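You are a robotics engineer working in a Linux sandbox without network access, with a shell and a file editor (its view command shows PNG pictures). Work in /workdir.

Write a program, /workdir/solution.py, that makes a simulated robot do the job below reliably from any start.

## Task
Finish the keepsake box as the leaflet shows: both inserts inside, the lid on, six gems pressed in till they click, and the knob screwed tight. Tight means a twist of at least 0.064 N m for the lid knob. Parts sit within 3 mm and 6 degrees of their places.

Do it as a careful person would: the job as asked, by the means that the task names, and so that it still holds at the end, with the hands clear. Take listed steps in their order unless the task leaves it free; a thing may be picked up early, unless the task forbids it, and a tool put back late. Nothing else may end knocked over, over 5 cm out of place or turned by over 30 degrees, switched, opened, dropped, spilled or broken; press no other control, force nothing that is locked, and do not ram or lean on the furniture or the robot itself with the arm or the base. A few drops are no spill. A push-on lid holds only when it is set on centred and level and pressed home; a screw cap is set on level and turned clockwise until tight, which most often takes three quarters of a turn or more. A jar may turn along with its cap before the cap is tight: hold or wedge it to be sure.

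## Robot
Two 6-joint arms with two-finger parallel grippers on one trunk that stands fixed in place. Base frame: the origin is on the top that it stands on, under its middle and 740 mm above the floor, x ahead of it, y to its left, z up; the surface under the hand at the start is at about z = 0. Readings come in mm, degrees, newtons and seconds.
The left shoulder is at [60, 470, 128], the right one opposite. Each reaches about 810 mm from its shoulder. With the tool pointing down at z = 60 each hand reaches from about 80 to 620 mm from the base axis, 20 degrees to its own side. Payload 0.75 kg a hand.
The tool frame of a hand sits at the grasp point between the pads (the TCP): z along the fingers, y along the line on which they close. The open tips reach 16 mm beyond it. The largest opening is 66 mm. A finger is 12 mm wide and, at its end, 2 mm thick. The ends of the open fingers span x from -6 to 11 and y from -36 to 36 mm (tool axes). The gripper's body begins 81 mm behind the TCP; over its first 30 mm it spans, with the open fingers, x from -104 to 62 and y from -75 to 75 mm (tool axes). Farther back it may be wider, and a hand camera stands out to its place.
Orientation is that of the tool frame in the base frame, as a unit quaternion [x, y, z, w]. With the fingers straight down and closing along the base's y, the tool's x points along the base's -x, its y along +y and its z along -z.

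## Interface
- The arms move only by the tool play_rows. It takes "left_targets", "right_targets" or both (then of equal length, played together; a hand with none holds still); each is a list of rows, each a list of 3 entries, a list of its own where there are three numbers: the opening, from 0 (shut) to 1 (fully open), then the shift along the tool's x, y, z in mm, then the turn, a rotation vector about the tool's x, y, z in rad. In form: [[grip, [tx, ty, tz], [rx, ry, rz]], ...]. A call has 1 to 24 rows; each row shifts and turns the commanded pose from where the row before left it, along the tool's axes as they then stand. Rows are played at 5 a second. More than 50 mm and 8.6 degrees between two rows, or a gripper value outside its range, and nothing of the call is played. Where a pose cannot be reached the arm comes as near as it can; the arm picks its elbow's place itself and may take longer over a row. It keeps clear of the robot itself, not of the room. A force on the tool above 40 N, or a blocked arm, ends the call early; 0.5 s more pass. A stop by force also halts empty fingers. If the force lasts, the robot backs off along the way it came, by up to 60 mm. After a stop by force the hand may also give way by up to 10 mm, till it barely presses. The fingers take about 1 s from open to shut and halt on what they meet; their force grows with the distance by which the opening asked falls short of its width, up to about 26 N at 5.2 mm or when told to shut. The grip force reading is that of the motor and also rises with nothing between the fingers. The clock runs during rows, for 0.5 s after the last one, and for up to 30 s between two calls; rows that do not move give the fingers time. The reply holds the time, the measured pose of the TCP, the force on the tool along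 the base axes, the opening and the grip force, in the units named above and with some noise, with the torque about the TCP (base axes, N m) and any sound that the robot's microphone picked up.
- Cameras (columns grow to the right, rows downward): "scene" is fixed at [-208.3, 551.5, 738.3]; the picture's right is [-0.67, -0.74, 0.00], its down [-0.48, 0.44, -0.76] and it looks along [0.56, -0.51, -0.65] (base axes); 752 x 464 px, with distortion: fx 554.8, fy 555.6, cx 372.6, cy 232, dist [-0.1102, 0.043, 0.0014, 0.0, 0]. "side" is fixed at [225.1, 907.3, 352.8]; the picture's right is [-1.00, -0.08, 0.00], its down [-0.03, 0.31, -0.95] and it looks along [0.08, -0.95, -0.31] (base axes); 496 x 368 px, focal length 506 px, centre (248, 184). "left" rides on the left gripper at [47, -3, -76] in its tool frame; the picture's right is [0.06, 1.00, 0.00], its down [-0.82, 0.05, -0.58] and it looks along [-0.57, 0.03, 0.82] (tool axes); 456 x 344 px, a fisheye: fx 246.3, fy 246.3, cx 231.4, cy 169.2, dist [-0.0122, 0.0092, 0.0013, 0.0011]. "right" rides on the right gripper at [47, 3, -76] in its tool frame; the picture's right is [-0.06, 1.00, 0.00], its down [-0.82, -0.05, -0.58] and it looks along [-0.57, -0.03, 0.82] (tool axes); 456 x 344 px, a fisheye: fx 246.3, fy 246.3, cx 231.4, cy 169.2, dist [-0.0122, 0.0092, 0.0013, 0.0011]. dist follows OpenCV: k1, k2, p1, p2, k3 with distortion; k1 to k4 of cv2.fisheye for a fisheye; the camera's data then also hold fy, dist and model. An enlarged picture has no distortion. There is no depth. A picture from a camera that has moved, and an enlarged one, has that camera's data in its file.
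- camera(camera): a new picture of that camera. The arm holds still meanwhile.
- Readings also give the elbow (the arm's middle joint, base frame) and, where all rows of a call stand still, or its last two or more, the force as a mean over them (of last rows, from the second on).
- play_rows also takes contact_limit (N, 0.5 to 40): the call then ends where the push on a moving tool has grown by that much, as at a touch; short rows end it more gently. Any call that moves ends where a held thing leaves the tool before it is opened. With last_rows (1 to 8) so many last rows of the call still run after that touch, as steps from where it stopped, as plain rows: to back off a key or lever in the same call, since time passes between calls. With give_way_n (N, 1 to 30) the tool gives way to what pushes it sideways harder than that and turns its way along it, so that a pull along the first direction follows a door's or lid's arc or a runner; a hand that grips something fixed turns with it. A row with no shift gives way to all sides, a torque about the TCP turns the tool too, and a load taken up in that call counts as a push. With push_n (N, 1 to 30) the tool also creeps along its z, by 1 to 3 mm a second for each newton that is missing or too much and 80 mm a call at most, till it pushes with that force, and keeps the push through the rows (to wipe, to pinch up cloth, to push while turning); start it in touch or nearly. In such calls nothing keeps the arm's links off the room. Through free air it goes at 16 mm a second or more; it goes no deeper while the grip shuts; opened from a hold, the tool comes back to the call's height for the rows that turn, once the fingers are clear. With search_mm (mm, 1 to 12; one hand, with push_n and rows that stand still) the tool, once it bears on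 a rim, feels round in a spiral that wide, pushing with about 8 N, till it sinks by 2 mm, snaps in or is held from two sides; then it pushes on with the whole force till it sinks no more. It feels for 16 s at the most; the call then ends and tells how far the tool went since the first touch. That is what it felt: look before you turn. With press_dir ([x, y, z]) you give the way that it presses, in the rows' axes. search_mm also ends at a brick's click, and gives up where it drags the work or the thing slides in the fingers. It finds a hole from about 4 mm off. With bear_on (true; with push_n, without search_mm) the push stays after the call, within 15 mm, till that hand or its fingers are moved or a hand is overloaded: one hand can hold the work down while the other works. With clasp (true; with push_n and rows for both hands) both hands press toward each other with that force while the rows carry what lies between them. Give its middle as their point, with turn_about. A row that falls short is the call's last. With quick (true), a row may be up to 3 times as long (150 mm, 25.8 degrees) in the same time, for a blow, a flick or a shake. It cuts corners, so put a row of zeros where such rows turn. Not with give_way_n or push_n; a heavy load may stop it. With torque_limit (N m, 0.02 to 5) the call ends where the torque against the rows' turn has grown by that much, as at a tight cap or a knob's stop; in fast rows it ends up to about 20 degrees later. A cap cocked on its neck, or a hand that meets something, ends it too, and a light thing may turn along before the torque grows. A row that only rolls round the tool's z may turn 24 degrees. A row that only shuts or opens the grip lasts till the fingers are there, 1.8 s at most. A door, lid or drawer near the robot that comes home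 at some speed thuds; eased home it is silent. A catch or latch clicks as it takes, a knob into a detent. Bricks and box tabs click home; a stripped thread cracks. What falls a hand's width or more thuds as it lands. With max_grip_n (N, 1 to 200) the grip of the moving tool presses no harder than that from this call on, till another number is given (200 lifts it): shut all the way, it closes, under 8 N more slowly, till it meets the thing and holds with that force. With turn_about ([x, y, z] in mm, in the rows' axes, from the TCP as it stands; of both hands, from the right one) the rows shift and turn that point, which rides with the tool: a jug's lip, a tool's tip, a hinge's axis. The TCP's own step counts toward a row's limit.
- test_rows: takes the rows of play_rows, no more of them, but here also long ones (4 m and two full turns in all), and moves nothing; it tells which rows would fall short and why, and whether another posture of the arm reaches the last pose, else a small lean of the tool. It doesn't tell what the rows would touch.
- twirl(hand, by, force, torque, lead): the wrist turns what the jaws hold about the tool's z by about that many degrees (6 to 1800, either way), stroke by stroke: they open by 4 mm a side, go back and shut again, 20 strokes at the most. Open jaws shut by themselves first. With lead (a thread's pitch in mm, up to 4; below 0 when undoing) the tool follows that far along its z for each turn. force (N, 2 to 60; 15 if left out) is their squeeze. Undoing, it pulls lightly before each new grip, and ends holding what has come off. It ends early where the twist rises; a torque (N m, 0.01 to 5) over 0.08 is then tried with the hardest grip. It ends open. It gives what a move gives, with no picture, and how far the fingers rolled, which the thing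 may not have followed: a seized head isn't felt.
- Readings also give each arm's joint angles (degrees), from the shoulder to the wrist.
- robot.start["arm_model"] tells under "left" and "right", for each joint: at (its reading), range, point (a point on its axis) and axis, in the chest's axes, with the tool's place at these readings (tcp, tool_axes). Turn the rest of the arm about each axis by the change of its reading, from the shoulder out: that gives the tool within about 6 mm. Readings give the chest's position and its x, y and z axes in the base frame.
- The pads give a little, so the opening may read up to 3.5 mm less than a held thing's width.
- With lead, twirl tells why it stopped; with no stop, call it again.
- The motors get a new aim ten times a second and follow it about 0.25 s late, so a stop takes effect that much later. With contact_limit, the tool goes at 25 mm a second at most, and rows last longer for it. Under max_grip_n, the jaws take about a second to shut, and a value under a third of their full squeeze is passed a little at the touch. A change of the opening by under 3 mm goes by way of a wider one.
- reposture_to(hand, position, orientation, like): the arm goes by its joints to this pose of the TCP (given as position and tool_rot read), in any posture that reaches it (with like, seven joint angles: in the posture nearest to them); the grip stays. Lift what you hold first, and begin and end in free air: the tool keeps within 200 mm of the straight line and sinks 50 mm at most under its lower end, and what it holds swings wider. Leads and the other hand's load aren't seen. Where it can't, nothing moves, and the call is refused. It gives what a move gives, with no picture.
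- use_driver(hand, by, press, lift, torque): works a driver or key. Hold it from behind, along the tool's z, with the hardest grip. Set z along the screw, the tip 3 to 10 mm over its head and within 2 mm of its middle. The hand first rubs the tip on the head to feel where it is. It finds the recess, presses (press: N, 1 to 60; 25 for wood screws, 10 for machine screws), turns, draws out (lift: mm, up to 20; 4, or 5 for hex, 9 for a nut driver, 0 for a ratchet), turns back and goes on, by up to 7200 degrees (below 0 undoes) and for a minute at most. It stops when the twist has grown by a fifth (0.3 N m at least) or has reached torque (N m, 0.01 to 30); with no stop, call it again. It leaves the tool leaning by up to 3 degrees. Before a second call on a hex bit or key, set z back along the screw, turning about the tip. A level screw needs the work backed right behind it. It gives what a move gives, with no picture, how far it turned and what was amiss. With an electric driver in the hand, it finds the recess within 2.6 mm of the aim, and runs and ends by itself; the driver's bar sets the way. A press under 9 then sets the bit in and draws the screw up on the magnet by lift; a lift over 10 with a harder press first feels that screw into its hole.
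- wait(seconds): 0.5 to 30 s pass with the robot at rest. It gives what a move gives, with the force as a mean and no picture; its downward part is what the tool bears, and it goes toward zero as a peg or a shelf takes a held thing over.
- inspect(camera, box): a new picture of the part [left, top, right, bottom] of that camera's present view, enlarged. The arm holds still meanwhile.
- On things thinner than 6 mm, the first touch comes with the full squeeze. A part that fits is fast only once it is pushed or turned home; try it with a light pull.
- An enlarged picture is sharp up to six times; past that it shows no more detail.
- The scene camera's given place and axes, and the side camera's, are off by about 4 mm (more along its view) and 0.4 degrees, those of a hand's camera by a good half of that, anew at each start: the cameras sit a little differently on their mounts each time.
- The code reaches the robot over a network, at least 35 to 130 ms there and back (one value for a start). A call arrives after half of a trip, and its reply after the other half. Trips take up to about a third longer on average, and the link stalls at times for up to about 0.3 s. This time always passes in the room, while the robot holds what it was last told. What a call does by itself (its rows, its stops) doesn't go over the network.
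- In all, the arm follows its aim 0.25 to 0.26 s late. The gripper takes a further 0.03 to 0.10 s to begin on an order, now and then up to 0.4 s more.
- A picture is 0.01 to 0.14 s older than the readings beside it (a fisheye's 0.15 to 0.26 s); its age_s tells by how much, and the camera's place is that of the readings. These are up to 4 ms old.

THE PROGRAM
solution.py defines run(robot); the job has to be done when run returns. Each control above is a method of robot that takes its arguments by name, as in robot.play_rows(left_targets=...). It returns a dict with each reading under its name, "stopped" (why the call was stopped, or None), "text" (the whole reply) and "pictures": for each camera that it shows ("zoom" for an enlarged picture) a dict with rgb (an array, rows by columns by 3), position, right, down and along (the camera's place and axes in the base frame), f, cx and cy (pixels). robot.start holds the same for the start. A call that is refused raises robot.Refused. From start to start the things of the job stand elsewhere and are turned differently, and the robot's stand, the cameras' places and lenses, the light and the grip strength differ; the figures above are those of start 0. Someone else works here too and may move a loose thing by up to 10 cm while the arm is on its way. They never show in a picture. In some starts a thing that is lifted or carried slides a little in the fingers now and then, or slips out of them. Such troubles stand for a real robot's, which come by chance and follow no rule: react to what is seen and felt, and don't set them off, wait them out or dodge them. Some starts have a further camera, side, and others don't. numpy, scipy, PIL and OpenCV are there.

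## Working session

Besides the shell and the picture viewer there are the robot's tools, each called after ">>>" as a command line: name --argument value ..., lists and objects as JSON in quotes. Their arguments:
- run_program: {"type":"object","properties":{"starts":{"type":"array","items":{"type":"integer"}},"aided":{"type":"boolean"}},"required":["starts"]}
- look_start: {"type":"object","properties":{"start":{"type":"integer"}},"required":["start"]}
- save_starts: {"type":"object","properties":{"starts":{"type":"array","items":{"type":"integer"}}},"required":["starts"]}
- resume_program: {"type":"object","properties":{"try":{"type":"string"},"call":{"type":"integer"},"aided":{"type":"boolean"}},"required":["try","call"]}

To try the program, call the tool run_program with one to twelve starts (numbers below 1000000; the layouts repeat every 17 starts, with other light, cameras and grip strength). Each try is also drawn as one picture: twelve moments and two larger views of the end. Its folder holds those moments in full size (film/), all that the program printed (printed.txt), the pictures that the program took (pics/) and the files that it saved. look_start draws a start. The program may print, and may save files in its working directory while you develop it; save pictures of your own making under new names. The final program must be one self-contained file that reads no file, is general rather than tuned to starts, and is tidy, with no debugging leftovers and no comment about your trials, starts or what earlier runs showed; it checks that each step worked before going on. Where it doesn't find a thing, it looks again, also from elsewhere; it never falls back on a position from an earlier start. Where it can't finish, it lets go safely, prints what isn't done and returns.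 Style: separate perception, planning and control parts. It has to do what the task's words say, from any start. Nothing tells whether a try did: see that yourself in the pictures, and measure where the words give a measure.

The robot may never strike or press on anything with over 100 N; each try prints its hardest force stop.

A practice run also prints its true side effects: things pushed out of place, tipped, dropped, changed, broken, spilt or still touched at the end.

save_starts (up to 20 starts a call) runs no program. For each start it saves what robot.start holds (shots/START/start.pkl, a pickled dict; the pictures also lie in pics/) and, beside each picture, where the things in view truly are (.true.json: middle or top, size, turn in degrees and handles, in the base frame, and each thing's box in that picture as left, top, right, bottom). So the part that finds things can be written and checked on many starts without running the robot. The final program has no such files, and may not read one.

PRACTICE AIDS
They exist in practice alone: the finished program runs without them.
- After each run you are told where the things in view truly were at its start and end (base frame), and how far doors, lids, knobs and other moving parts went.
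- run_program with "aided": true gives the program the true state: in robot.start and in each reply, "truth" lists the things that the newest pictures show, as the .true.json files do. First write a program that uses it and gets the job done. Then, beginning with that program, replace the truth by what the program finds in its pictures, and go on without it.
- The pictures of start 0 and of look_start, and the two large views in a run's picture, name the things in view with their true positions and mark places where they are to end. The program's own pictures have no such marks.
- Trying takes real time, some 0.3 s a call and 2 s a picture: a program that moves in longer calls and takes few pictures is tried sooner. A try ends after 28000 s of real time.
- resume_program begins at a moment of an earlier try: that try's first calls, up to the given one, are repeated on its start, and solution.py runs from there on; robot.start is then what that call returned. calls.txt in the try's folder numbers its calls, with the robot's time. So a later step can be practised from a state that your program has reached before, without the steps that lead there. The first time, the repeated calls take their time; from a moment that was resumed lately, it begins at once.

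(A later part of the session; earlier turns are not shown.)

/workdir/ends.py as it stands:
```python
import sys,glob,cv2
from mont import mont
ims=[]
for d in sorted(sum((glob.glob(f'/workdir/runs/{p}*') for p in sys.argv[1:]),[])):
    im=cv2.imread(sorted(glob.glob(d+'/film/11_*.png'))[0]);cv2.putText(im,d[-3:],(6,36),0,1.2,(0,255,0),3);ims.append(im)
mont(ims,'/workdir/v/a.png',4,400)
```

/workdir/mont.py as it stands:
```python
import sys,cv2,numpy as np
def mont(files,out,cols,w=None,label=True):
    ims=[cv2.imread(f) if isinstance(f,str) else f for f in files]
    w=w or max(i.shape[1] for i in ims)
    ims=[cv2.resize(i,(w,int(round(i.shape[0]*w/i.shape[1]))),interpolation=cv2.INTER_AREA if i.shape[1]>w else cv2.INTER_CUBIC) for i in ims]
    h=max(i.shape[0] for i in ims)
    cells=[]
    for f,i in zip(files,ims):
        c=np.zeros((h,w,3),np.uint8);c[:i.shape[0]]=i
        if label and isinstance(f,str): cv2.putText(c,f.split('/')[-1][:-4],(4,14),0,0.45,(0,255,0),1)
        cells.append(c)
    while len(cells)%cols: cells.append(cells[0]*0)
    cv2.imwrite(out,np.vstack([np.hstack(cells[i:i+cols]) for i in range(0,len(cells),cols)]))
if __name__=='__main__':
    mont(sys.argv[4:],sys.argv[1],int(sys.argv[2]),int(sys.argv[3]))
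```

>>> run_program --starts '[453,454,455,456,457,458,459,460,461,462,463,464]'

```text
start 453: the program ran to its end; ended at 1857 s after 762 calls; force stops 0; side effects: none; picture: runs/047_start453/film.png
truly, at the start (base frame, mm): ring insert middle [278.0, 195.0, 20.0], turned -28.0 degrees; earring insert middle [289.0, -393.0, 19.0], turned 171.0 degrees; keepsake box lid middle [475.0, 248.0, 20.0], turned 177.0 degrees; oval gem middle [526.0, -394.0, 6.0], turned 155.0 degrees; oval gem middle [411.0, -211.0, 14.0], turned -35.0 degrees; square gem middle [219.0, -218.0, 14.0], turned -106.0 degrees; square gem middle [449.0, -45.0, 14.0], turned 26.0 degrees; round gem middle [332.0, -490.0, 6.0], turned -28.0 degrees; round gem middle [455.0, -208.0, 14.0], turned -33.0 degrees; lid knob middle [172.0, -231.0, 14.0], turned -162.0 degrees; keepsake box middle [370.0, -63.0, 28.0], turned -90.0 degrees; keepsake box project board middle [350.0, -63.0, 4.0], turned -90.0 degrees; yellow oval gem middle [320.0, -273.0, 14.0], turned -70.0 degrees; red square gem middle [265.0, -328.0, 14.0], turned -70.0 degrees; keepsake box leaflet middle [608.0, -48.0, 133.0], turned -89.0 degrees; pink t-shirt middle [326.0, 477.0, 32.0], its own corners (two of the hem, then the upper outer ends) [[240.0, 462.0, 2.0], [318.0, 481.0, 1.0], [374.0, 378.0, 1.0], [269.0, 550.0, 1.0]], the middle of its top edge [415.0, 449.0, 2.0], 20% lying open
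truly, at the end (base frame, mm): ring insert middle [360.0, -2.0, 26.0], turned -86.0 degrees; earring insert middle [368.0, -105.0, 25.0], turned -85.0 degrees; keepsake box lid middle [364.0, -53.0, 54.0], turned 95.0 degrees; oval gem middle [367.0, -89.0, 64.0], turned -84.0 degrees; oval gem middle [361.0, -17.0, 64.0], turned -86.0 degrees; square gem middle [370.0, -115.0, 64.0], turned -85.0 degrees; square gem middle [359.0, 9.0, 64.0], turned 5.0 degrees; round gem middle [372.0, -140.0, 64.0], turned 55.0 degrees; round gem middle [357.0, 34.0, 64.0], turned -57.0 degrees; lid knob middle [364.0, -53.0, 71.0], turned -169.0 degrees; pink t-shirt middle [326.0, 477.0, 32.0], its own corners (two of the hem, then the upper outer ends) [[240.0, 462.0, 2.0], [318.0, 481.0, 1.0], [374.0, 378.0, 1.0], [269.0, 550.0, 1.0]], the middle of its top edge [415.0, 449.0, 2.0], 20% lying open; red square gem middle [265.0, -328.0, 14.0], turned -70.0 degrees; yellow oval gem middle [320.0, -273.0, 14.0], turned -70.0 degrees; keepsake box project board middle [350.0, -63.0, 4.0], turned -90.0 degrees; keepsake box middle [364.0, -53.0, 28.0], turned -85.0 degrees
Fitting the lid: the lid isn't in its seat.
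Fitting the lid: the box isn't where it was.
The keepsake box is finished.

start 454: the program ran to its end; ended at 1593 s after 653 calls; force stops 0; side effects: none; picture: runs/047_start454/film.png
truly, at the start (base frame, mm): ring insert middle [167.0, 309.0, 20.0], turned 57.0 degrees; earring insert middle [230.0, -280.0, 18.0], turned -10.0 degrees; keepsake box lid middle [400.0, 263.0, 20.0], turned -88.0 degrees; oval gem middle [309.0, 249.0, 14.0], turned 93.0 degrees; oval gem middle [409.0, -84.0, 14.0], turned -85.0 degrees; square gem middle [271.0, -194.0, 14.0], turned 61.0 degrees; square gem middle [184.0, -102.0, 14.0], turned 21.0 degrees; round gem middle [316.0, -54.0, 14.0], turned 162.0 degrees; round gem middle [173.0, -201.0, 14.0], turned 38.0 degrees; lid knob middle [397.0, -133.0, 22.0], turned 111.0 degrees; yellow oval gem middle [270.0, -123.0, 14.0], turned -70.0 degrees; keepsake box middle [320.0, 87.0, 28.0], turned -90.0 degrees; keepsake box project board middle [300.0, 87.0, 4.0], turned -90.0 degrees; red square gem middle [215.0, -178.0, 14.0], turned -70.0 degrees; keepsake box leaflet middle [550.0, 87.0, 133.0], turned -90.0 degrees; pink t-shirt middle [276.0, 626.0, 32.0], its own corners (two of the hem, then the upper outer ends) [[191.0, 612.0, 2.0], [268.0, 630.0, 1.0], [324.0, 528.0, 1.0], [219.0, 700.0, 1.0]], the middle of its top edge [366.0, 599.0, 2.0], 20% lying open
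truly, at the end (base frame, mm): ring insert middle [314.0, 136.0, 26.0], turned 92.0 degrees; earring insert middle [317.0, 33.0, 25.0], turned -88.0 degrees; keepsake box lid middle [316.0, 84.0, 54.0], turned -88.0 degrees; oval gem middle [315.0, 120.0, 64.0], turned 92.0 degrees; oval gem middle [317.0, 48.0, 64.0], turned 89.0 degrees; square gem middle [318.0, 22.0, 64.0], turned -88.0 degrees; square gem middle [314.0, 146.0, 64.0], turned -88.0 degrees; round gem middle [313.0, 171.0, 64.0], turned 0.0 degrees; round gem middle [319.0, -3.0, 64.0], turned 57.0 degrees; lid knob middle [316.0, 84.0, 71.0], turned 83.0 degrees; pink t-shirt middle [276.0, 626.0, 32.0], its own corners (two of the hem, then the upper outer ends) [[191.0, 612.0, 2.0], [268.0, 630.0, 1.0], [324.0, 528.0, 1.0], [219.0, 700.0, 1.0]], the middle of its top edge [366.0, 599.0, 2.0], 20% lying open; red square gem middle [215.0, -178.0, 14.0], turned -70.0 degrees; yellow oval gem middle [270.0, -123.0, 14.0], turned -70.0 degrees; keepsake box middle [316.0, 84.0, 28.0], turned -88.0 degrees; keepsake box project board middle [300.0, 87.0, 4.0], turned -90.0 degrees
Fitting the ring insert: the ring insert isn't where it was.
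Fitting the lid: the lid slipped out of the fingers.
The keepsake box is finished.

start 455: the program ran to its end; ended at 1553 s after 647 calls; force stops 0; side effects: none; picture: runs/047_start455/film.png
truly, at the start (base frame, mm): ring insert middle [198.0, 15.0, 20.0], turned -151.0 degrees; earring insert middle [198.0, -284.0, 18.0], turned 103.0 degrees; keepsake box lid middle [214.0, 230.0, 20.0], turned 80.0 degrees; oval gem middle [417.0, 185.0, 14.0], turned -43.0 degrees; oval gem middle [421.0, -128.0, 14.0], turned 116.0 degrees; square gem middle [369.0, -170.0, 14.0], turned 6.0 degrees; square gem middle [128.0, -184.0, 6.0], turned -21.0 degrees; round gem middle [206.0, -57.0, 14.0], turned 34.0 degrees; round gem middle [444.0, -162.0, 14.0], turned -84.0 degrees; lid knob middle [307.0, -331.0, 14.0], turned 107.0 degrees; keepsake box middle [320.0, 87.0, 28.0], turned -90.0 degrees; yellow oval gem middle [270.0, -123.0, 14.0], turned -70.0 degrees; red square gem middle [215.0, -178.0, 14.0], turned -70.0 degrees; keepsake box project board middle [300.0, 87.0, 4.0], turned -90.0 degrees; keepsake box leaflet middle [559.0, 94.0, 133.0], turned -91.0 degrees
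truly, at the end (base frame, mm): ring insert middle [316.0, 140.0, 26.0], turned -93.0 degrees; earring insert middle [312.0, 37.0, 25.0], turned -93.0 degrees; keepsake box lid middle [314.0, 89.0, 54.0], turned 87.0 degrees; oval gem middle [316.0, 125.0, 64.0], turned -93.0 degrees; oval gem middle [312.0, 53.0, 64.0], turned -93.0 degrees; square gem middle [317.0, 151.0, 64.0], turned -3.0 degrees; square gem middle [310.0, 27.0, 64.0], turned 176.0 degrees; round gem middle [318.0, 176.0, 64.0], turned -68.0 degrees; round gem middle [309.0, 2.0, 64.0], turned -89.0 degrees; lid knob middle [314.0, 89.0, 71.0], turned -179.0 degrees; pink t-shirt middle [276.0, 626.0, 32.0], its own corners (two of the hem, then the upper outer ends) [[191.0, 612.0, 2.0], [268.0, 630.0, 1.0], [324.0, 528.0, 1.0], [219.0, 700.0, 1.0]], the middle of its top edge [366.0, 599.0, 2.0], 20% lying open; red square gem middle [215.0, -178.0, 14.0], turned -70.0 degrees; yellow oval gem middle [270.0, -123.0, 14.0], turned -70.0 degrees; keepsake box middle [314.0, 89.0, 28.0], turned -93.0 degrees; keepsake box project board middle [300.0, 87.0, 4.0], turned -90.0 degrees
The keepsake box is finished.

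start 456: the program ran to its end; ended at 1647 s after 668 calls; force stops 0; side effects: none; picture: runs/047_start456/film.png
truly, at the start (base frame, mm): ring insert middle [246.0, 221.0, 20.0], turned -60.0 degrees; earring insert middle [286.0, 49.0, 19.0], turned 73.0 degrees; keepsake box lid middle [332.0, 353.0, 20.0], turned 176.0 degrees; oval gem middle [455.0, -72.0, 14.0], turned 64.0 degrees; oval gem middle [301.0, -261.0, 14.0], turned -79.0 degrees; square gem middle [190.0, -337.0, 6.0], turned -107.0 degrees; square gem middle [458.0, -116.0, 14.0], turned -133.0 degrees; round gem middle [174.0, -22.0, 6.0], turned 103.0 degrees; round gem middle [416.0, -382.0, 6.0], turned 118.0 degrees; lid knob middle [224.0, -217.0, 22.0], turned -86.0 degrees; keepsake box middle [370.0, 37.0, 28.0], turned -90.0 degrees; keepsake box project board middle [350.0, 37.0, 4.0], turned -90.0 degrees; yellow oval gem middle [320.0, -173.0, 14.0], turned -70.0 degrees; red square gem middle [265.0, -228.0, 14.0], turned -70.0 degrees; keepsake box leaflet middle [600.0, 37.0, 133.0], turned -90.0 degrees
truly, at the end (base frame, mm): ring insert middle [368.0, 90.0, 26.0], turned -90.0 degrees; earring insert middle [369.0, -13.0, 25.0], turned -90.0 degrees; keepsake box lid middle [369.0, 38.0, 54.0], turned 90.0 degrees; oval gem middle [369.0, 74.0, 64.0], turned 91.0 degrees; oval gem middle [368.0, 2.0, 64.0], turned -88.0 degrees; square gem middle [368.0, -24.0, 64.0], turned -90.0 degrees; square gem middle [369.0, 100.0, 64.0], turned -91.0 degrees; round gem middle [369.0, 125.0, 64.0], turned 121.0 degrees; round gem middle [368.0, -49.0, 64.0], turned 179.0 degrees; lid knob middle [369.0, 38.0, 71.0], turned -54.0 degrees;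 red square gem middle [265.0, -228.0, 14.0], turned -70.0 degrees; pink t-shirt middle [326.0, 577.0, 32.0], its own corners (two of the hem, then the upper outer ends) [[240.0, 562.0, 2.0], [318.0, 581.0, 1.0], [374.0, 478.0, 1.0], [269.0, 650.0, 1.0]], the middle of its top edge [415.0, 549.0, 2.0], 20% lying open; yellow oval gem middle [320.0, -173.0, 14.0], turned -70.0 degrees; keepsake box middle [369.0, 38.0, 28.0], turned -90.0 degrees; keepsake box project board middle [350.0, 37.0, 4.0], turned -90.0 degrees
The keepsake box is finished.

start 457: the program ran to its end; ended at 1304 s after 540 calls; force stops 0; side effects: none; picture: runs/047_start457/film.png
truly, at the start (base frame, mm): ring insert middle [265.0, 349.0, 20.0], turned 88.0 degrees; earring insert middle [299.0, -256.0, 19.0], turned 25.0 degrees; keepsake box lid middle [386.0, 327.0, 20.0], turned -94.0 degrees; oval gem middle [180.0, -32.0, 14.0], turned 140.0 degrees; oval gem middle [158.0, -314.0, 6.0], turned 40.0 degrees; square gem middle [422.0, 58.0, 14.0], turned 83.0 degrees; square gem middle [232.0, 121.0, 14.0], turned -74.0 degrees; round gem middle [372.0, 164.0, 14.0], turned -167.0 degrees; round gem middle [223.0, -5.0, 14.0], turned -137.0 degrees; lid knob middle [423.0, 23.0, 22.0], turned -5.0 degrees; keepsake box middle [320.0, 87.0, 28.0], turned -90.0 degrees; yellow oval gem middle [270.0, -123.0, 14.0], turned -70.0 degrees; keepsake box project board middle [300.0, 87.0, 4.0], turned -90.0 degrees; keepsake box leaflet middle [561.0, 39.0, 133.0], turned -89.0 degrees; red square gem middle [215.0, -178.0, 14.0], turned -70.0 degrees; pink t-shirt middle [276.0, 626.0, 32.0], its own corners (two of the hem, then the upper outer ends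) [[191.0, 612.0, 2.0], [268.0, 630.0, 1.0], [324.0, 528.0, 1.0], [219.0, 700.0, 1.0]], the middle of its top edge [366.0, 599.0, 2.0], 20% lying open
truly, at the end (base frame, mm): ring insert middle [318.0, 141.0, 26.0], turned 89.0 degrees; earring insert middle [316.0, 37.0, 25.0], turned 89.0 degrees; keepsake box lid middle [317.0, 89.0, 54.0], turned -91.0 degrees; oval gem middle [318.0, 125.0, 64.0], turned -90.0 degrees; oval gem middle [316.0, 53.0, 64.0], turned 89.0 degrees; square gem middle [316.0, 27.0, 64.0], turned 89.0 degrees; square gem middle [318.0, 151.0, 64.0], turned -91.0 degrees; round gem middle [319.0, 176.0, 64.0], turned 118.0 degrees; round gem middle [315.0, 2.0, 64.0], turned -149.0 degrees; lid knob middle [317.0, 89.0, 71.0], turned -6.0 degrees; pink t-shirt middle [276.0, 626.0, 32.0], its own corners (two of the hem, then the upper outer ends) [[191.0, 612.0, 2.0], [268.0, 630.0, 1.0], [324.0, 528.0, 1.0], [219.0, 700.0, 1.0]], the middle of its top edge [366.0, 599.0, 2.0], 20% lying open; red square gem middle [215.0, -178.0, 14.0], turned -70.0 degrees; yellow oval gem middle [270.0, -123.0, 14.0], turned -70.0 degrees; keepsake box middle [317.0, 89.0, 28.0], turned -91.0 degrees; keepsake box project board middle [300.0, 87.0, 4.0], turned -90.0 degrees
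The keepsake box is finished.

start 458: the program ran to its end; ended at 1926 s after 778 calls; force stops 0; side effects: none; picture: runs/047_start458/film.png
truly, at the start (base frame, mm): ring insert middle [167.0, 255.0, 20.0], turned -97.0 degrees; earring insert middle [356.0, -94.0, 19.0], turned -173.0 degrees; keepsake box lid middle [233.0, 397.0, 20.0], turned -153.0 degrees; oval gem middle [265.0, 97.0, 14.0], turned 17.0 degrees; oval gem middle [457.0, -202.0, 11.0], turned -123.0 degrees; square gem middle [428.0, 1.0, 14.0], turned 113.0 degrees; square gem middle [162.0, -16.0, 14.0], turned -39.0 degrees; round gem middle [392.0, -335.0, 6.0], turned -48.0 degrees; round gem middle [367.0, -291.0, 6.0], turned 180.0 degrees; lid knob middle [488.0, -153.0, 14.0], turned 173.0 degrees; yellow oval gem middle [270.0, -123.0, 14.0], turned -70.0 degrees; keepsake box middle [320.0, 87.0, 28.0], turned -90.0 degrees; red square gem middle [215.0, -178.0, 14.0], turned -70.0 degrees; keepsake box project board middle [300.0, 87.0, 4.0], turned -90.0 degrees; keepsake box leaflet middle [552.0, 109.0, 133.0], turned -90.0 degrees
truly, at the end (base frame, mm): ring insert middle [320.0, 136.0, 26.0], turned -90.0 degrees; earring insert middle [322.0, 32.0, 25.0], turned -90.0 degrees; keepsake box lid middle [322.0, 84.0, 54.0], turned 90.0 degrees; oval gem middle [322.0, 120.0, 64.0], turned 91.0 degrees; oval gem middle [321.0, 48.0, 64.0], turned 90.0 degrees; square gem middle [322.0, 146.0, 64.0], turned 90.0 degrees; square gem middle [321.0, 22.0, 64.0], turned -89.0 degrees; round gem middle [321.0, -3.0, 64.0], turned 4.0 degrees; round gem middle [322.0, 171.0, 64.0], turned -117.0 degrees; lid knob middle [322.0, 84.0,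 71.0], turned 73.0 degrees; pink t-shirt middle [276.0, 627.0, 32.0], its own corners (two of the hem, then the upper outer ends) [[190.0, 612.0, 2.0], [267.0, 631.0, 1.0], [324.0, 528.0, 1.0], [219.0, 700.0, 1.0]], the middle of its top edge [365.0, 599.0, 2.0], 20% lying open; red square gem middle [215.0, -178.0, 14.0], turned -70.0 degrees; yellow oval gem middle [270.0, -123.0, 14.0], turned -70.0 degrees; keepsake box middle [321.0, 84.0, 28.0], turned -90.0 degrees; keepsake box project board middle [300.0, 87.0, 4.0], turned -90.0 degrees
Fitting the left round gem: the fingers missed the round gem.
The keepsake box is finished.

start 459: the program ran to its end; ended at 1754 s after 709 calls; force stops 0; side effects: none; picture: runs/047_start459/film.png
truly, at the start (base frame, mm): ring insert middle [264.0, 269.0, 20.0], turned -128.0 degrees; earring insert middle [213.0, -136.0, 19.0], turned 92.0 degrees; keepsake box lid middle [393.0, 331.0, 20.0], turned 109.0 degrees; oval gem middle [527.0, -204.0, 6.0], turned -135.0 degrees; oval gem middle [295.0, -22.0, 14.0], turned 38.0 degrees; square gem middle [210.0, -290.0, 14.0], turned -93.0 degrees; square gem middle [474.0, -224.0, 14.0], turned -24.0 degrees; round gem middle [229.0, 3.0, 14.0], turned -153.0 degrees; round gem middle [330.0, -104.0, 14.0], turned -132.0 degrees; lid knob middle [334.0, -393.0, 14.0], turned -29.0 degrees; yellow oval gem middle [320.0, -173.0, 14.0], turned -70.0 degrees; red square gem middle [265.0, -228.0, 14.0], turned -70.0 degrees; keepsake box middle [370.0, 37.0, 28.0], turned -90.0 degrees; keepsake box project board middle [350.0, 37.0, 4.0], turned -90.0 degrees; keepsake box leaflet middle [600.0, 37.0, 133.0], turned -90.0 degrees
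truly, at the end (base frame, mm): ring insert middle [367.0, 88.0, 26.0], turned -91.0 degrees; earring insert middle [365.0, -15.0, 25.0], turned 89.0 degrees; keepsake box lid middle [366.0, 37.0, 54.0], turned 89.0 degrees; oval gem middle [365.0, 1.0, 64.0], turned -92.0 degrees; oval gem middle [367.0, 73.0, 64.0], turned 91.0 degrees; square gem middle [365.0, -25.0, 64.0], turned -91.0 degrees; square gem middle [368.0, 99.0, 64.0], turned -1.0 degrees; round gem middle [368.0, 124.0, 64.0], turned -170.0 degrees; round gem middle [364.0, -50.0, 64.0], turned -120.0 degrees; lid knob middle [366.0, 37.0, 71.0], turned -6.0 degrees; red square gem middle [265.0, -228.0, 14.0], turned -70.0 degrees; pink t-shirt middle [326.0, 576.0, 32.0], its own corners (two of the hem, then the upper outer ends) [[241.0, 562.0, 2.0], [318.0, 580.0, 1.0], [374.0, 478.0, 1.0], [269.0, 650.0, 1.0]], the middle of its top edge [416.0, 549.0, 2.0], 20% lying open; yellow oval gem middle [320.0, -173.0, 14.0], turned -70.0 degrees; keepsake box middle [366.0, 36.0, 28.0], turned -91.0 degrees; keepsake box project board middle [350.0, 37.0, 4.0], turned -90.0 degrees
Fitting the left oval gem: the fingers missed the oval gem.
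Fitting the right oval gem: the oval gem slipped in the fingers.
The keepsake box is finished.

start 460: the program ran to its end; ended at 1453 s after 597 calls; force stops 0; side effects: none; picture: runs/047_start460/film.png
truly, at the start (base frame, mm): ring insert middle [278.0, 351.0, 20.0], turned 105.0 degrees; earring insert middle [167.0, -109.0, 16.0], turned 33.0 degrees; keepsake box lid middle [499.0, 360.0, 20.0], turned -1.0 degrees; oval gem middle [435.0, 14.0, 14.0], turned -30.0 degrees; oval gem middle [465.0, -88.0, 14.0], turned -12.0 degrees; square gem middle [294.0, -3.0, 14.0], turned 54.0 degrees; square gem middle [348.0, -74.0, 14.0], turned 145.0 degrees; round gem middle [239.0, 81.0, 14.0], turned 105.0 degrees; round gem middle [484.0, -263.0, 14.0], turned 2.0 degrees; lid knob middle [227.0, -10.0, 22.0], turned -21.0 degrees; yellow oval gem middle [320.0, -123.0, 14.0], turned -70.0 degrees; red square gem middle [265.0, -178.0, 14.0], turned -70.0 degrees; keepsake box middle [370.0, 87.0, 28.0], turned -90.0 degrees; keepsake box project board middle [350.0, 87.0, 4.0], turned -90.0 degrees; keepsake box leaflet middle [600.0, 87.0, 133.0], turned -90.0 degrees
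truly, at the end (base frame, mm): ring insert middle [369.0, 138.0, 26.0], turned 89.0 degrees; earring insert middle [367.0, 34.0, 25.0], turned -91.0 degrees; keepsake box lid middle [368.0, 86.0, 54.0], turned -91.0 degrees; oval gem middle [369.0, 122.0, 64.0], turned -91.0 degrees; oval gem middle [367.0, 50.0, 64.0], turned 89.0 degrees; square gem middle [369.0, 148.0, 64.0], turned 0.0 degrees; square gem middle [367.0, 24.0, 64.0], turned 86.0 degrees; round gem middle [370.0, 173.0, 64.0], turned 106.0 degrees; round gem middle [366.0, -1.0, 64.0], turned -107.0 degrees; lid knob middle [368.0, 86.0, 71.0], turned -16.0 degrees; red square gem middle [265.0, -178.0, 14.0], turned -70.0 degrees; pink t-shirt middle [326.0, 627.0, 32.0], its own corners (two of the hem, then the upper outer ends) [[240.0, 612.0, 2.0], [317.0, 631.0, 1.0], [374.0, 528.0, 1.0], [269.0, 700.0, 1.0]], the middle of its top edge [415.0, 599.0, 2.0], 20% lying open; yellow oval gem middle [320.0, -123.0, 14.0], turned -70.0 degrees; keepsake box middle [368.0, 86.0, 28.0], turned -91.0 degrees; keepsake box project board middle [350.0, 87.0, 4.0], turned -90.0 degrees
The keepsake box is finished.

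start 461: the program ran to its end; ended at 1415 s after 584 calls; force stops 0; side effects: none; picture: runs/047_start461/film.png
truly, at the start (base frame, mm): ring insert middle [224.0, 361.0, 20.0], turned 116.0 degrees; earring insert middle [186.0, -42.0, 19.0], turned 149.0 degrees; keepsake box lid middle [356.0, 384.0, 20.0], turned -74.0 degrees; oval gem middle [207.0, 269.0, 14.0], turned -180.0 degrees; oval gem middle [281.0, -292.0, 6.0], turned -41.0 degrees; square gem middle [96.0, -134.0, 6.0], turned 106.0 degrees; square gem middle [431.0, -258.0, 14.0], turned 49.0 degrees; round gem middle [421.0, 181.0, 14.0], turned 112.0 degrees; round gem middle [460.0, -185.0, 6.0], turned -171.0 degrees; lid knob middle [110.0, 87.0, 14.0], turned 93.0 degrees; keepsake box middle [320.0, 87.0, 28.0], turned -90.0 degrees; keepsake box project board middle [300.0, 87.0, 4.0], turned -90.0 degrees; yellow oval gem middle [270.0, -123.0, 14.0], turned -70.0 degrees; keepsake box leaflet middle [555.0, 90.0, 133.0], turned -91.0 degrees; red square gem middle [215.0, -178.0, 14.0], turned -70.0 degrees
truly, at the end (base frame, mm): ring insert middle [322.0, 142.0, 26.0], turned 92.0 degrees; earring insert middle [326.0, 40.0, 25.0], turned -88.0 degrees; keepsake box lid middle [324.0, 90.0, 54.0], turned -88.0 degrees; oval gem middle [323.0, 126.0, 64.0], turned -89.0 degrees; oval gem middle [325.0, 54.0, 64.0], turned 92.0 degrees; square gem middle [323.0, 152.0, 64.0], turned 92.0 degrees; square gem middle [326.0, 28.0, 64.0], turned 1.0 degrees; round gem middle [322.0, 177.0, 64.0], turned 126.0 degrees; round gem middle [327.0, 3.0, 64.0], turned -88.0 degrees; lid knob middle [324.0, 90.0, 71.0], turned 122.0 degrees; pink t-shirt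 middle [276.0, 627.0, 32.0], its own corners (two of the hem, then the upper outer ends) [[190.0, 612.0, 2.0], [267.0, 631.0, 1.0], [324.0, 528.0, 1.0], [219.0, 700.0, 1.0]], the middle of its top edge [365.0, 599.0, 2.0], 20% lying open; red square gem middle [215.0, -178.0, 14.0], turned -70.0 degrees; yellow oval gem middle [270.0, -123.0, 14.0], turned -70.0 degrees; keepsake box middle [324.0, 90.0, 28.0], turned -88.0 degrees; keepsake box project board middle [300.0, 87.0, 4.0], turned -90.0 degrees
The keepsake box is finished.

start 462: the program ran to its end; ended at 1448 s after 620 calls; force stops 0; side effects: none; picture: runs/047_start462/film.png
truly, at the start (base frame, mm): ring insert middle [218.0, 71.0, 20.0], turned 63.0 degrees; earring insert middle [264.0, -305.0, 19.0], turned 12.0 degrees; keepsake box lid middle [261.0, 245.0, 20.0], turned -23.0 degrees; oval gem middle [240.0, -166.0, 14.0], turned -29.0 degrees; oval gem middle [221.0, -71.0, 14.0], turned 149.0 degrees; square gem middle [145.0, 21.0, 6.0], turned 132.0 degrees; square gem middle [442.0, -145.0, 14.0], turned -155.0 degrees; round gem middle [115.0, -157.0, 6.0], turned -147.0 degrees; round gem middle [490.0, -276.0, 14.0], turned -92.0 degrees; lid knob middle [342.0, -220.0, 22.0], turned 117.0 degrees; yellow oval gem middle [320.0, -173.0, 14.0], turned -70.0 degrees; keepsake box middle [370.0, 37.0, 28.0], turned -90.0 degrees; red square gem middle [265.0, -228.0, 14.0], turned -70.0 degrees; keepsake box project board middle [350.0, 37.0, 4.0], turned -90.0 degrees; keepsake box leaflet middle [609.0, 1.0, 133.0], turned -90.0 degrees
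truly, at the end (base frame, mm): ring insert middle [372.0, 92.0, 26.0], turned 90.0 degrees; earring insert middle [370.0, -12.0, 25.0], turned 90.0 degrees; keepsake box lid middle [371.0, 40.0, 54.0], turned -91.0 degrees; oval gem middle [371.0, 4.0, 64.0], turned -90.0 degrees; oval gem middle [371.0, 76.0, 64.0], turned 91.0 degrees; square gem middle [372.0, 102.0, 64.0], turned 89.0 degrees; square gem middle [370.0, -22.0, 64.0], turned -91.0 degrees; round gem middle [372.0, 127.0, 64.0], turned -150.0 degrees; round gem middle [370.0, -47.0, 64.0], turned -19.0 degrees; lid knob middle [371.0, 40.0, 71.0], turned 75.0 degrees; red square gem middle [265.0, -228.0, 14.0], turned -70.0 degrees; pink t-shirt middle [326.0, 576.0, 32.0], its own corners (two of the hem, then the upper outer ends) [[241.0, 562.0, 2.0], [318.0, 580.0, 1.0], [374.0, 478.0, 1.0], [269.0, 650.0, 1.0]], the middle of its top edge [416.0, 549.0, 2.0], 20% lying open; yellow oval gem middle [320.0, -173.0, 14.0], turned -70.0 degrees; keepsake box middle [371.0, 40.0, 28.0], turned -90.0 degrees; keepsake box project board middle [350.0, 37.0, 4.0], turned -90.0 degrees
The keepsake box is finished.

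start 463: the program ran to its end; ended at 1626 s after 669 calls; force stops 0; side effects: none; picture: runs/047_start463/film.png
truly, at the start (base frame, mm): ring insert middle [285.0, 319.0, 20.0], turned 148.0 degrees; earring insert middle [420.0, -400.0, 11.0], turned -49.0 degrees; keepsake box lid middle [269.0, 129.0, 20.0], turned 88.0 degrees; oval gem middle [292.0, 2.0, 14.0], turned 89.0 degrees; oval gem middle [227.0, -193.0, 14.0], turned 178.0 degrees; square gem middle [446.0, -67.0, 14.0], turned 139.0 degrees; square gem middle [205.0, 27.0, 14.0], turned 59.0 degrees; round gem middle [291.0, -394.0, 6.0], turned -90.0 degrees; round gem middle [259.0, -340.0, 6.0], turned 52.0 degrees; lid knob middle [219.0, -310.0, 22.0], turned -105.0 degrees; yellow oval gem middle [320.0, -173.0, 14.0], turned -70.0 degrees; keepsake box middle [370.0, 37.0, 28.0], turned -90.0 degrees; keepsake box project board middle [350.0, 37.0, 4.0], turned -90.0 degrees; red square gem middle [265.0, -228.0, 14.0], turned -70.0 degrees; keepsake box leaflet middle [605.0, 12.0, 133.0], turned -90.0 degrees
truly, at the end (base frame, mm): ring insert middle [369.0, 89.0, 26.0], turned 90.0 degrees; earring insert middle [368.0, -14.0, 25.0], turned 89.0 degrees; keepsake box lid middle [368.0, 37.0, 54.0], turned 90.0 degrees; oval gem middle [368.0, 73.0, 64.0], turned 92.0 degrees; oval gem middle [368.0, 1.0, 64.0], turned -90.0 degrees; square gem middle [368.0, -25.0, 64.0], turned -90.0 degrees; square gem middle [368.0, 99.0, 64.0], turned 0.0 degrees; round gem middle [367.0, -50.0, 64.0], turned -31.0 degrees; round gem middle [369.0, 124.0, 64.0], turned -62.0 degrees; lid knob middle [368.0, 37.0, 71.0], turned -43.0 degrees; red square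 gem middle [265.0, -228.0, 14.0], turned -70.0 degrees; pink t-shirt middle [326.0, 576.0, 32.0], its own corners (two of the hem, then the upper outer ends) [[241.0, 562.0, 2.0], [318.0, 580.0, 1.0], [374.0, 478.0, 1.0], [269.0, 650.0, 1.0]], the middle of its top edge [416.0, 549.0, 2.0], 20% lying open; yellow oval gem middle [320.0, -173.0, 14.0], turned -70.0 degrees; keepsake box middle [368.0, 37.0, 28.0], turned -90.0 degrees; keepsake box project board middle [350.0, 37.0, 4.0], turned -90.0 degrees
The keepsake box is finished.

start 464: the program ran to its end; ended at 1519 s after 625 calls; force stops 0; side effects: none; picture: runs/047_start464/film.png
truly, at the start (base frame, mm): ring insert middle [226.0, 63.0, 20.0], turned -74.0 degrees; earring insert middle [428.0, -386.0, 16.0], turned -2.0 degrees; keepsake box lid middle [433.0, 272.0, 20.0], turned 93.0 degrees; oval gem middle [275.0, -133.0, 14.0], turned -15.0 degrees; oval gem middle [243.0, -347.0, 14.0], turned -30.0 degrees; square gem middle [131.0, -57.0, 6.0], turned -3.0 degrees; square gem middle [432.0, 8.0, 14.0], turned 11.0 degrees; round gem middle [510.0, -293.0, 6.0], turned 135.0 degrees; round gem middle [556.0, -279.0, 6.0], turned 110.0 degrees; lid knob middle [417.0, -452.0, 14.0], turned -130.0 degrees; yellow oval gem middle [320.0, -223.0, 14.0], turned -70.0 degrees; keepsake box middle [370.0, -13.0, 28.0], turned -90.0 degrees; keepsake box project board middle [350.0, -13.0, 4.0], turned -90.0 degrees; red square gem middle [265.0, -278.0, 14.0], turned -70.0 degrees; keepsake box leaflet middle [602.0, 12.0, 133.0], turned -90.0 degrees
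truly, at the end (base frame, mm): ring insert middle [370.0, 41.0, 26.0], turned -91.0 degrees; earring insert middle [368.0, -62.0, 25.0], turned 89.0 degrees; keepsake box lid middle [370.0, -11.0, 54.0], turned 89.0 degrees; oval gem middle [370.0, 25.0, 64.0], turned -93.0 degrees; oval gem middle [369.0, -47.0, 64.0], turned -92.0 degrees; square gem middle [368.0, -73.0, 64.0], turned -1.0 degrees; square gem middle [371.0, 51.0, 64.0], turned -91.0 degrees; round gem middle [371.0, 76.0, 64.0], turned -96.0 degrees; round gem middle [368.0, -98.0, 64.0], turned -119.0 degrees; lid knob middle [370.0, -11.0, 71.0], turned -73.0 degrees; red square gem middle [265.0, -278.0, 14.0], turned -70.0 degrees; pink t-shirt middle [326.0, 527.0, 32.0], its own corners (two of the hem, then the upper outer ends) [[240.0, 512.0, 2.0], [318.0, 531.0, 1.0], [374.0, 428.0, 1.0], [269.0, 600.0, 1.0]], the middle of its top edge [415.0, 499.0, 2.0], 20% lying open; yellow oval gem middle [320.0, -223.0, 14.0], turned -70.0 degrees
The keepsake box is finished.
```

```bash
cd /workdir; cmp solution.py final_v47.py && echo same; rm -f v/a.png; python3 ends.py 047; ls -la v/a.png; python3 -m py_compile solution.py && echo compiled; wc -l solution.py
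```

```text
same
-rw-r--r-- 1 agent agent 1778764 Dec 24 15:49 v/a.png
compiled
2199 solution.py
```

View /workdir/v/a.png

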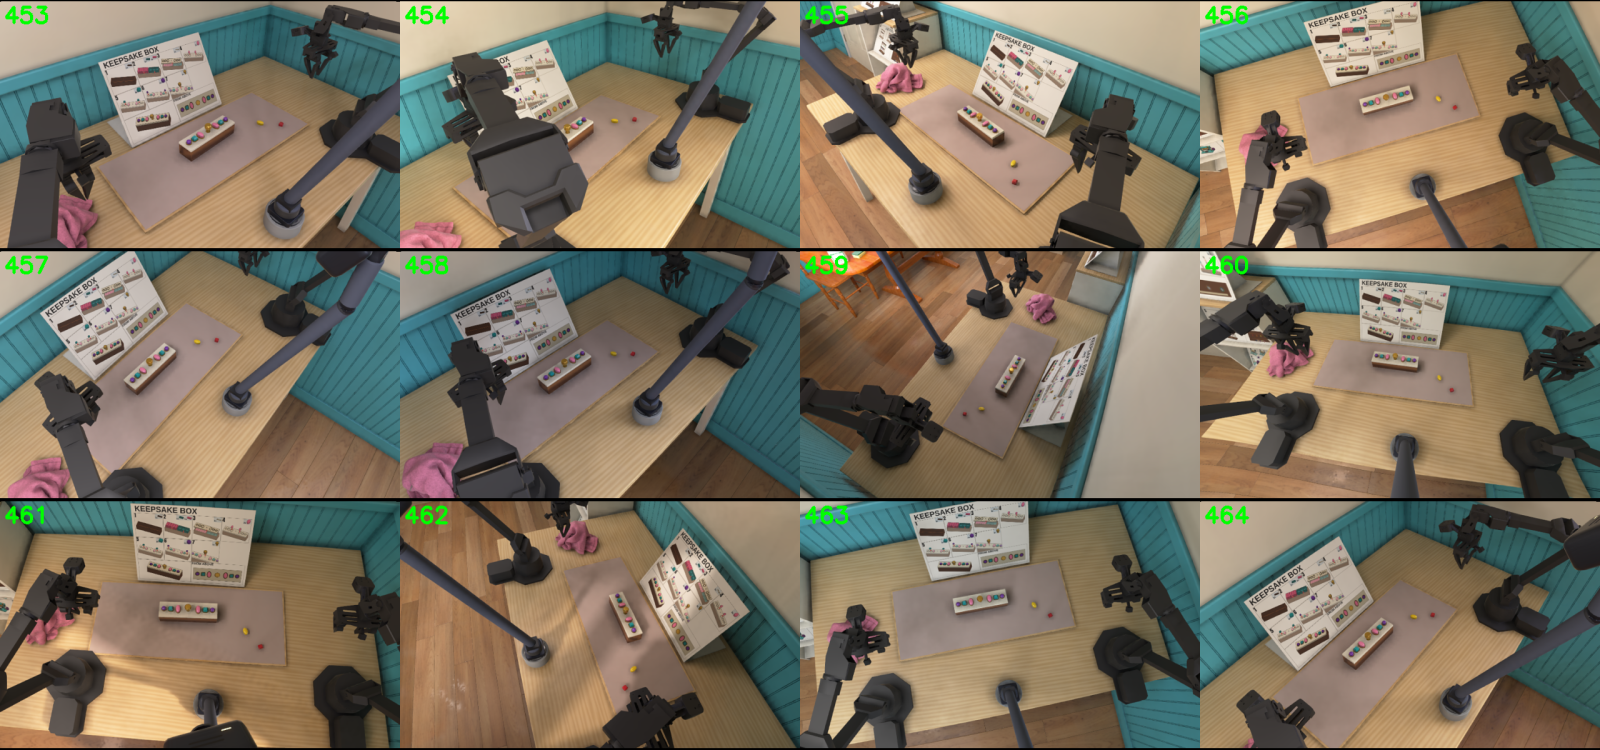

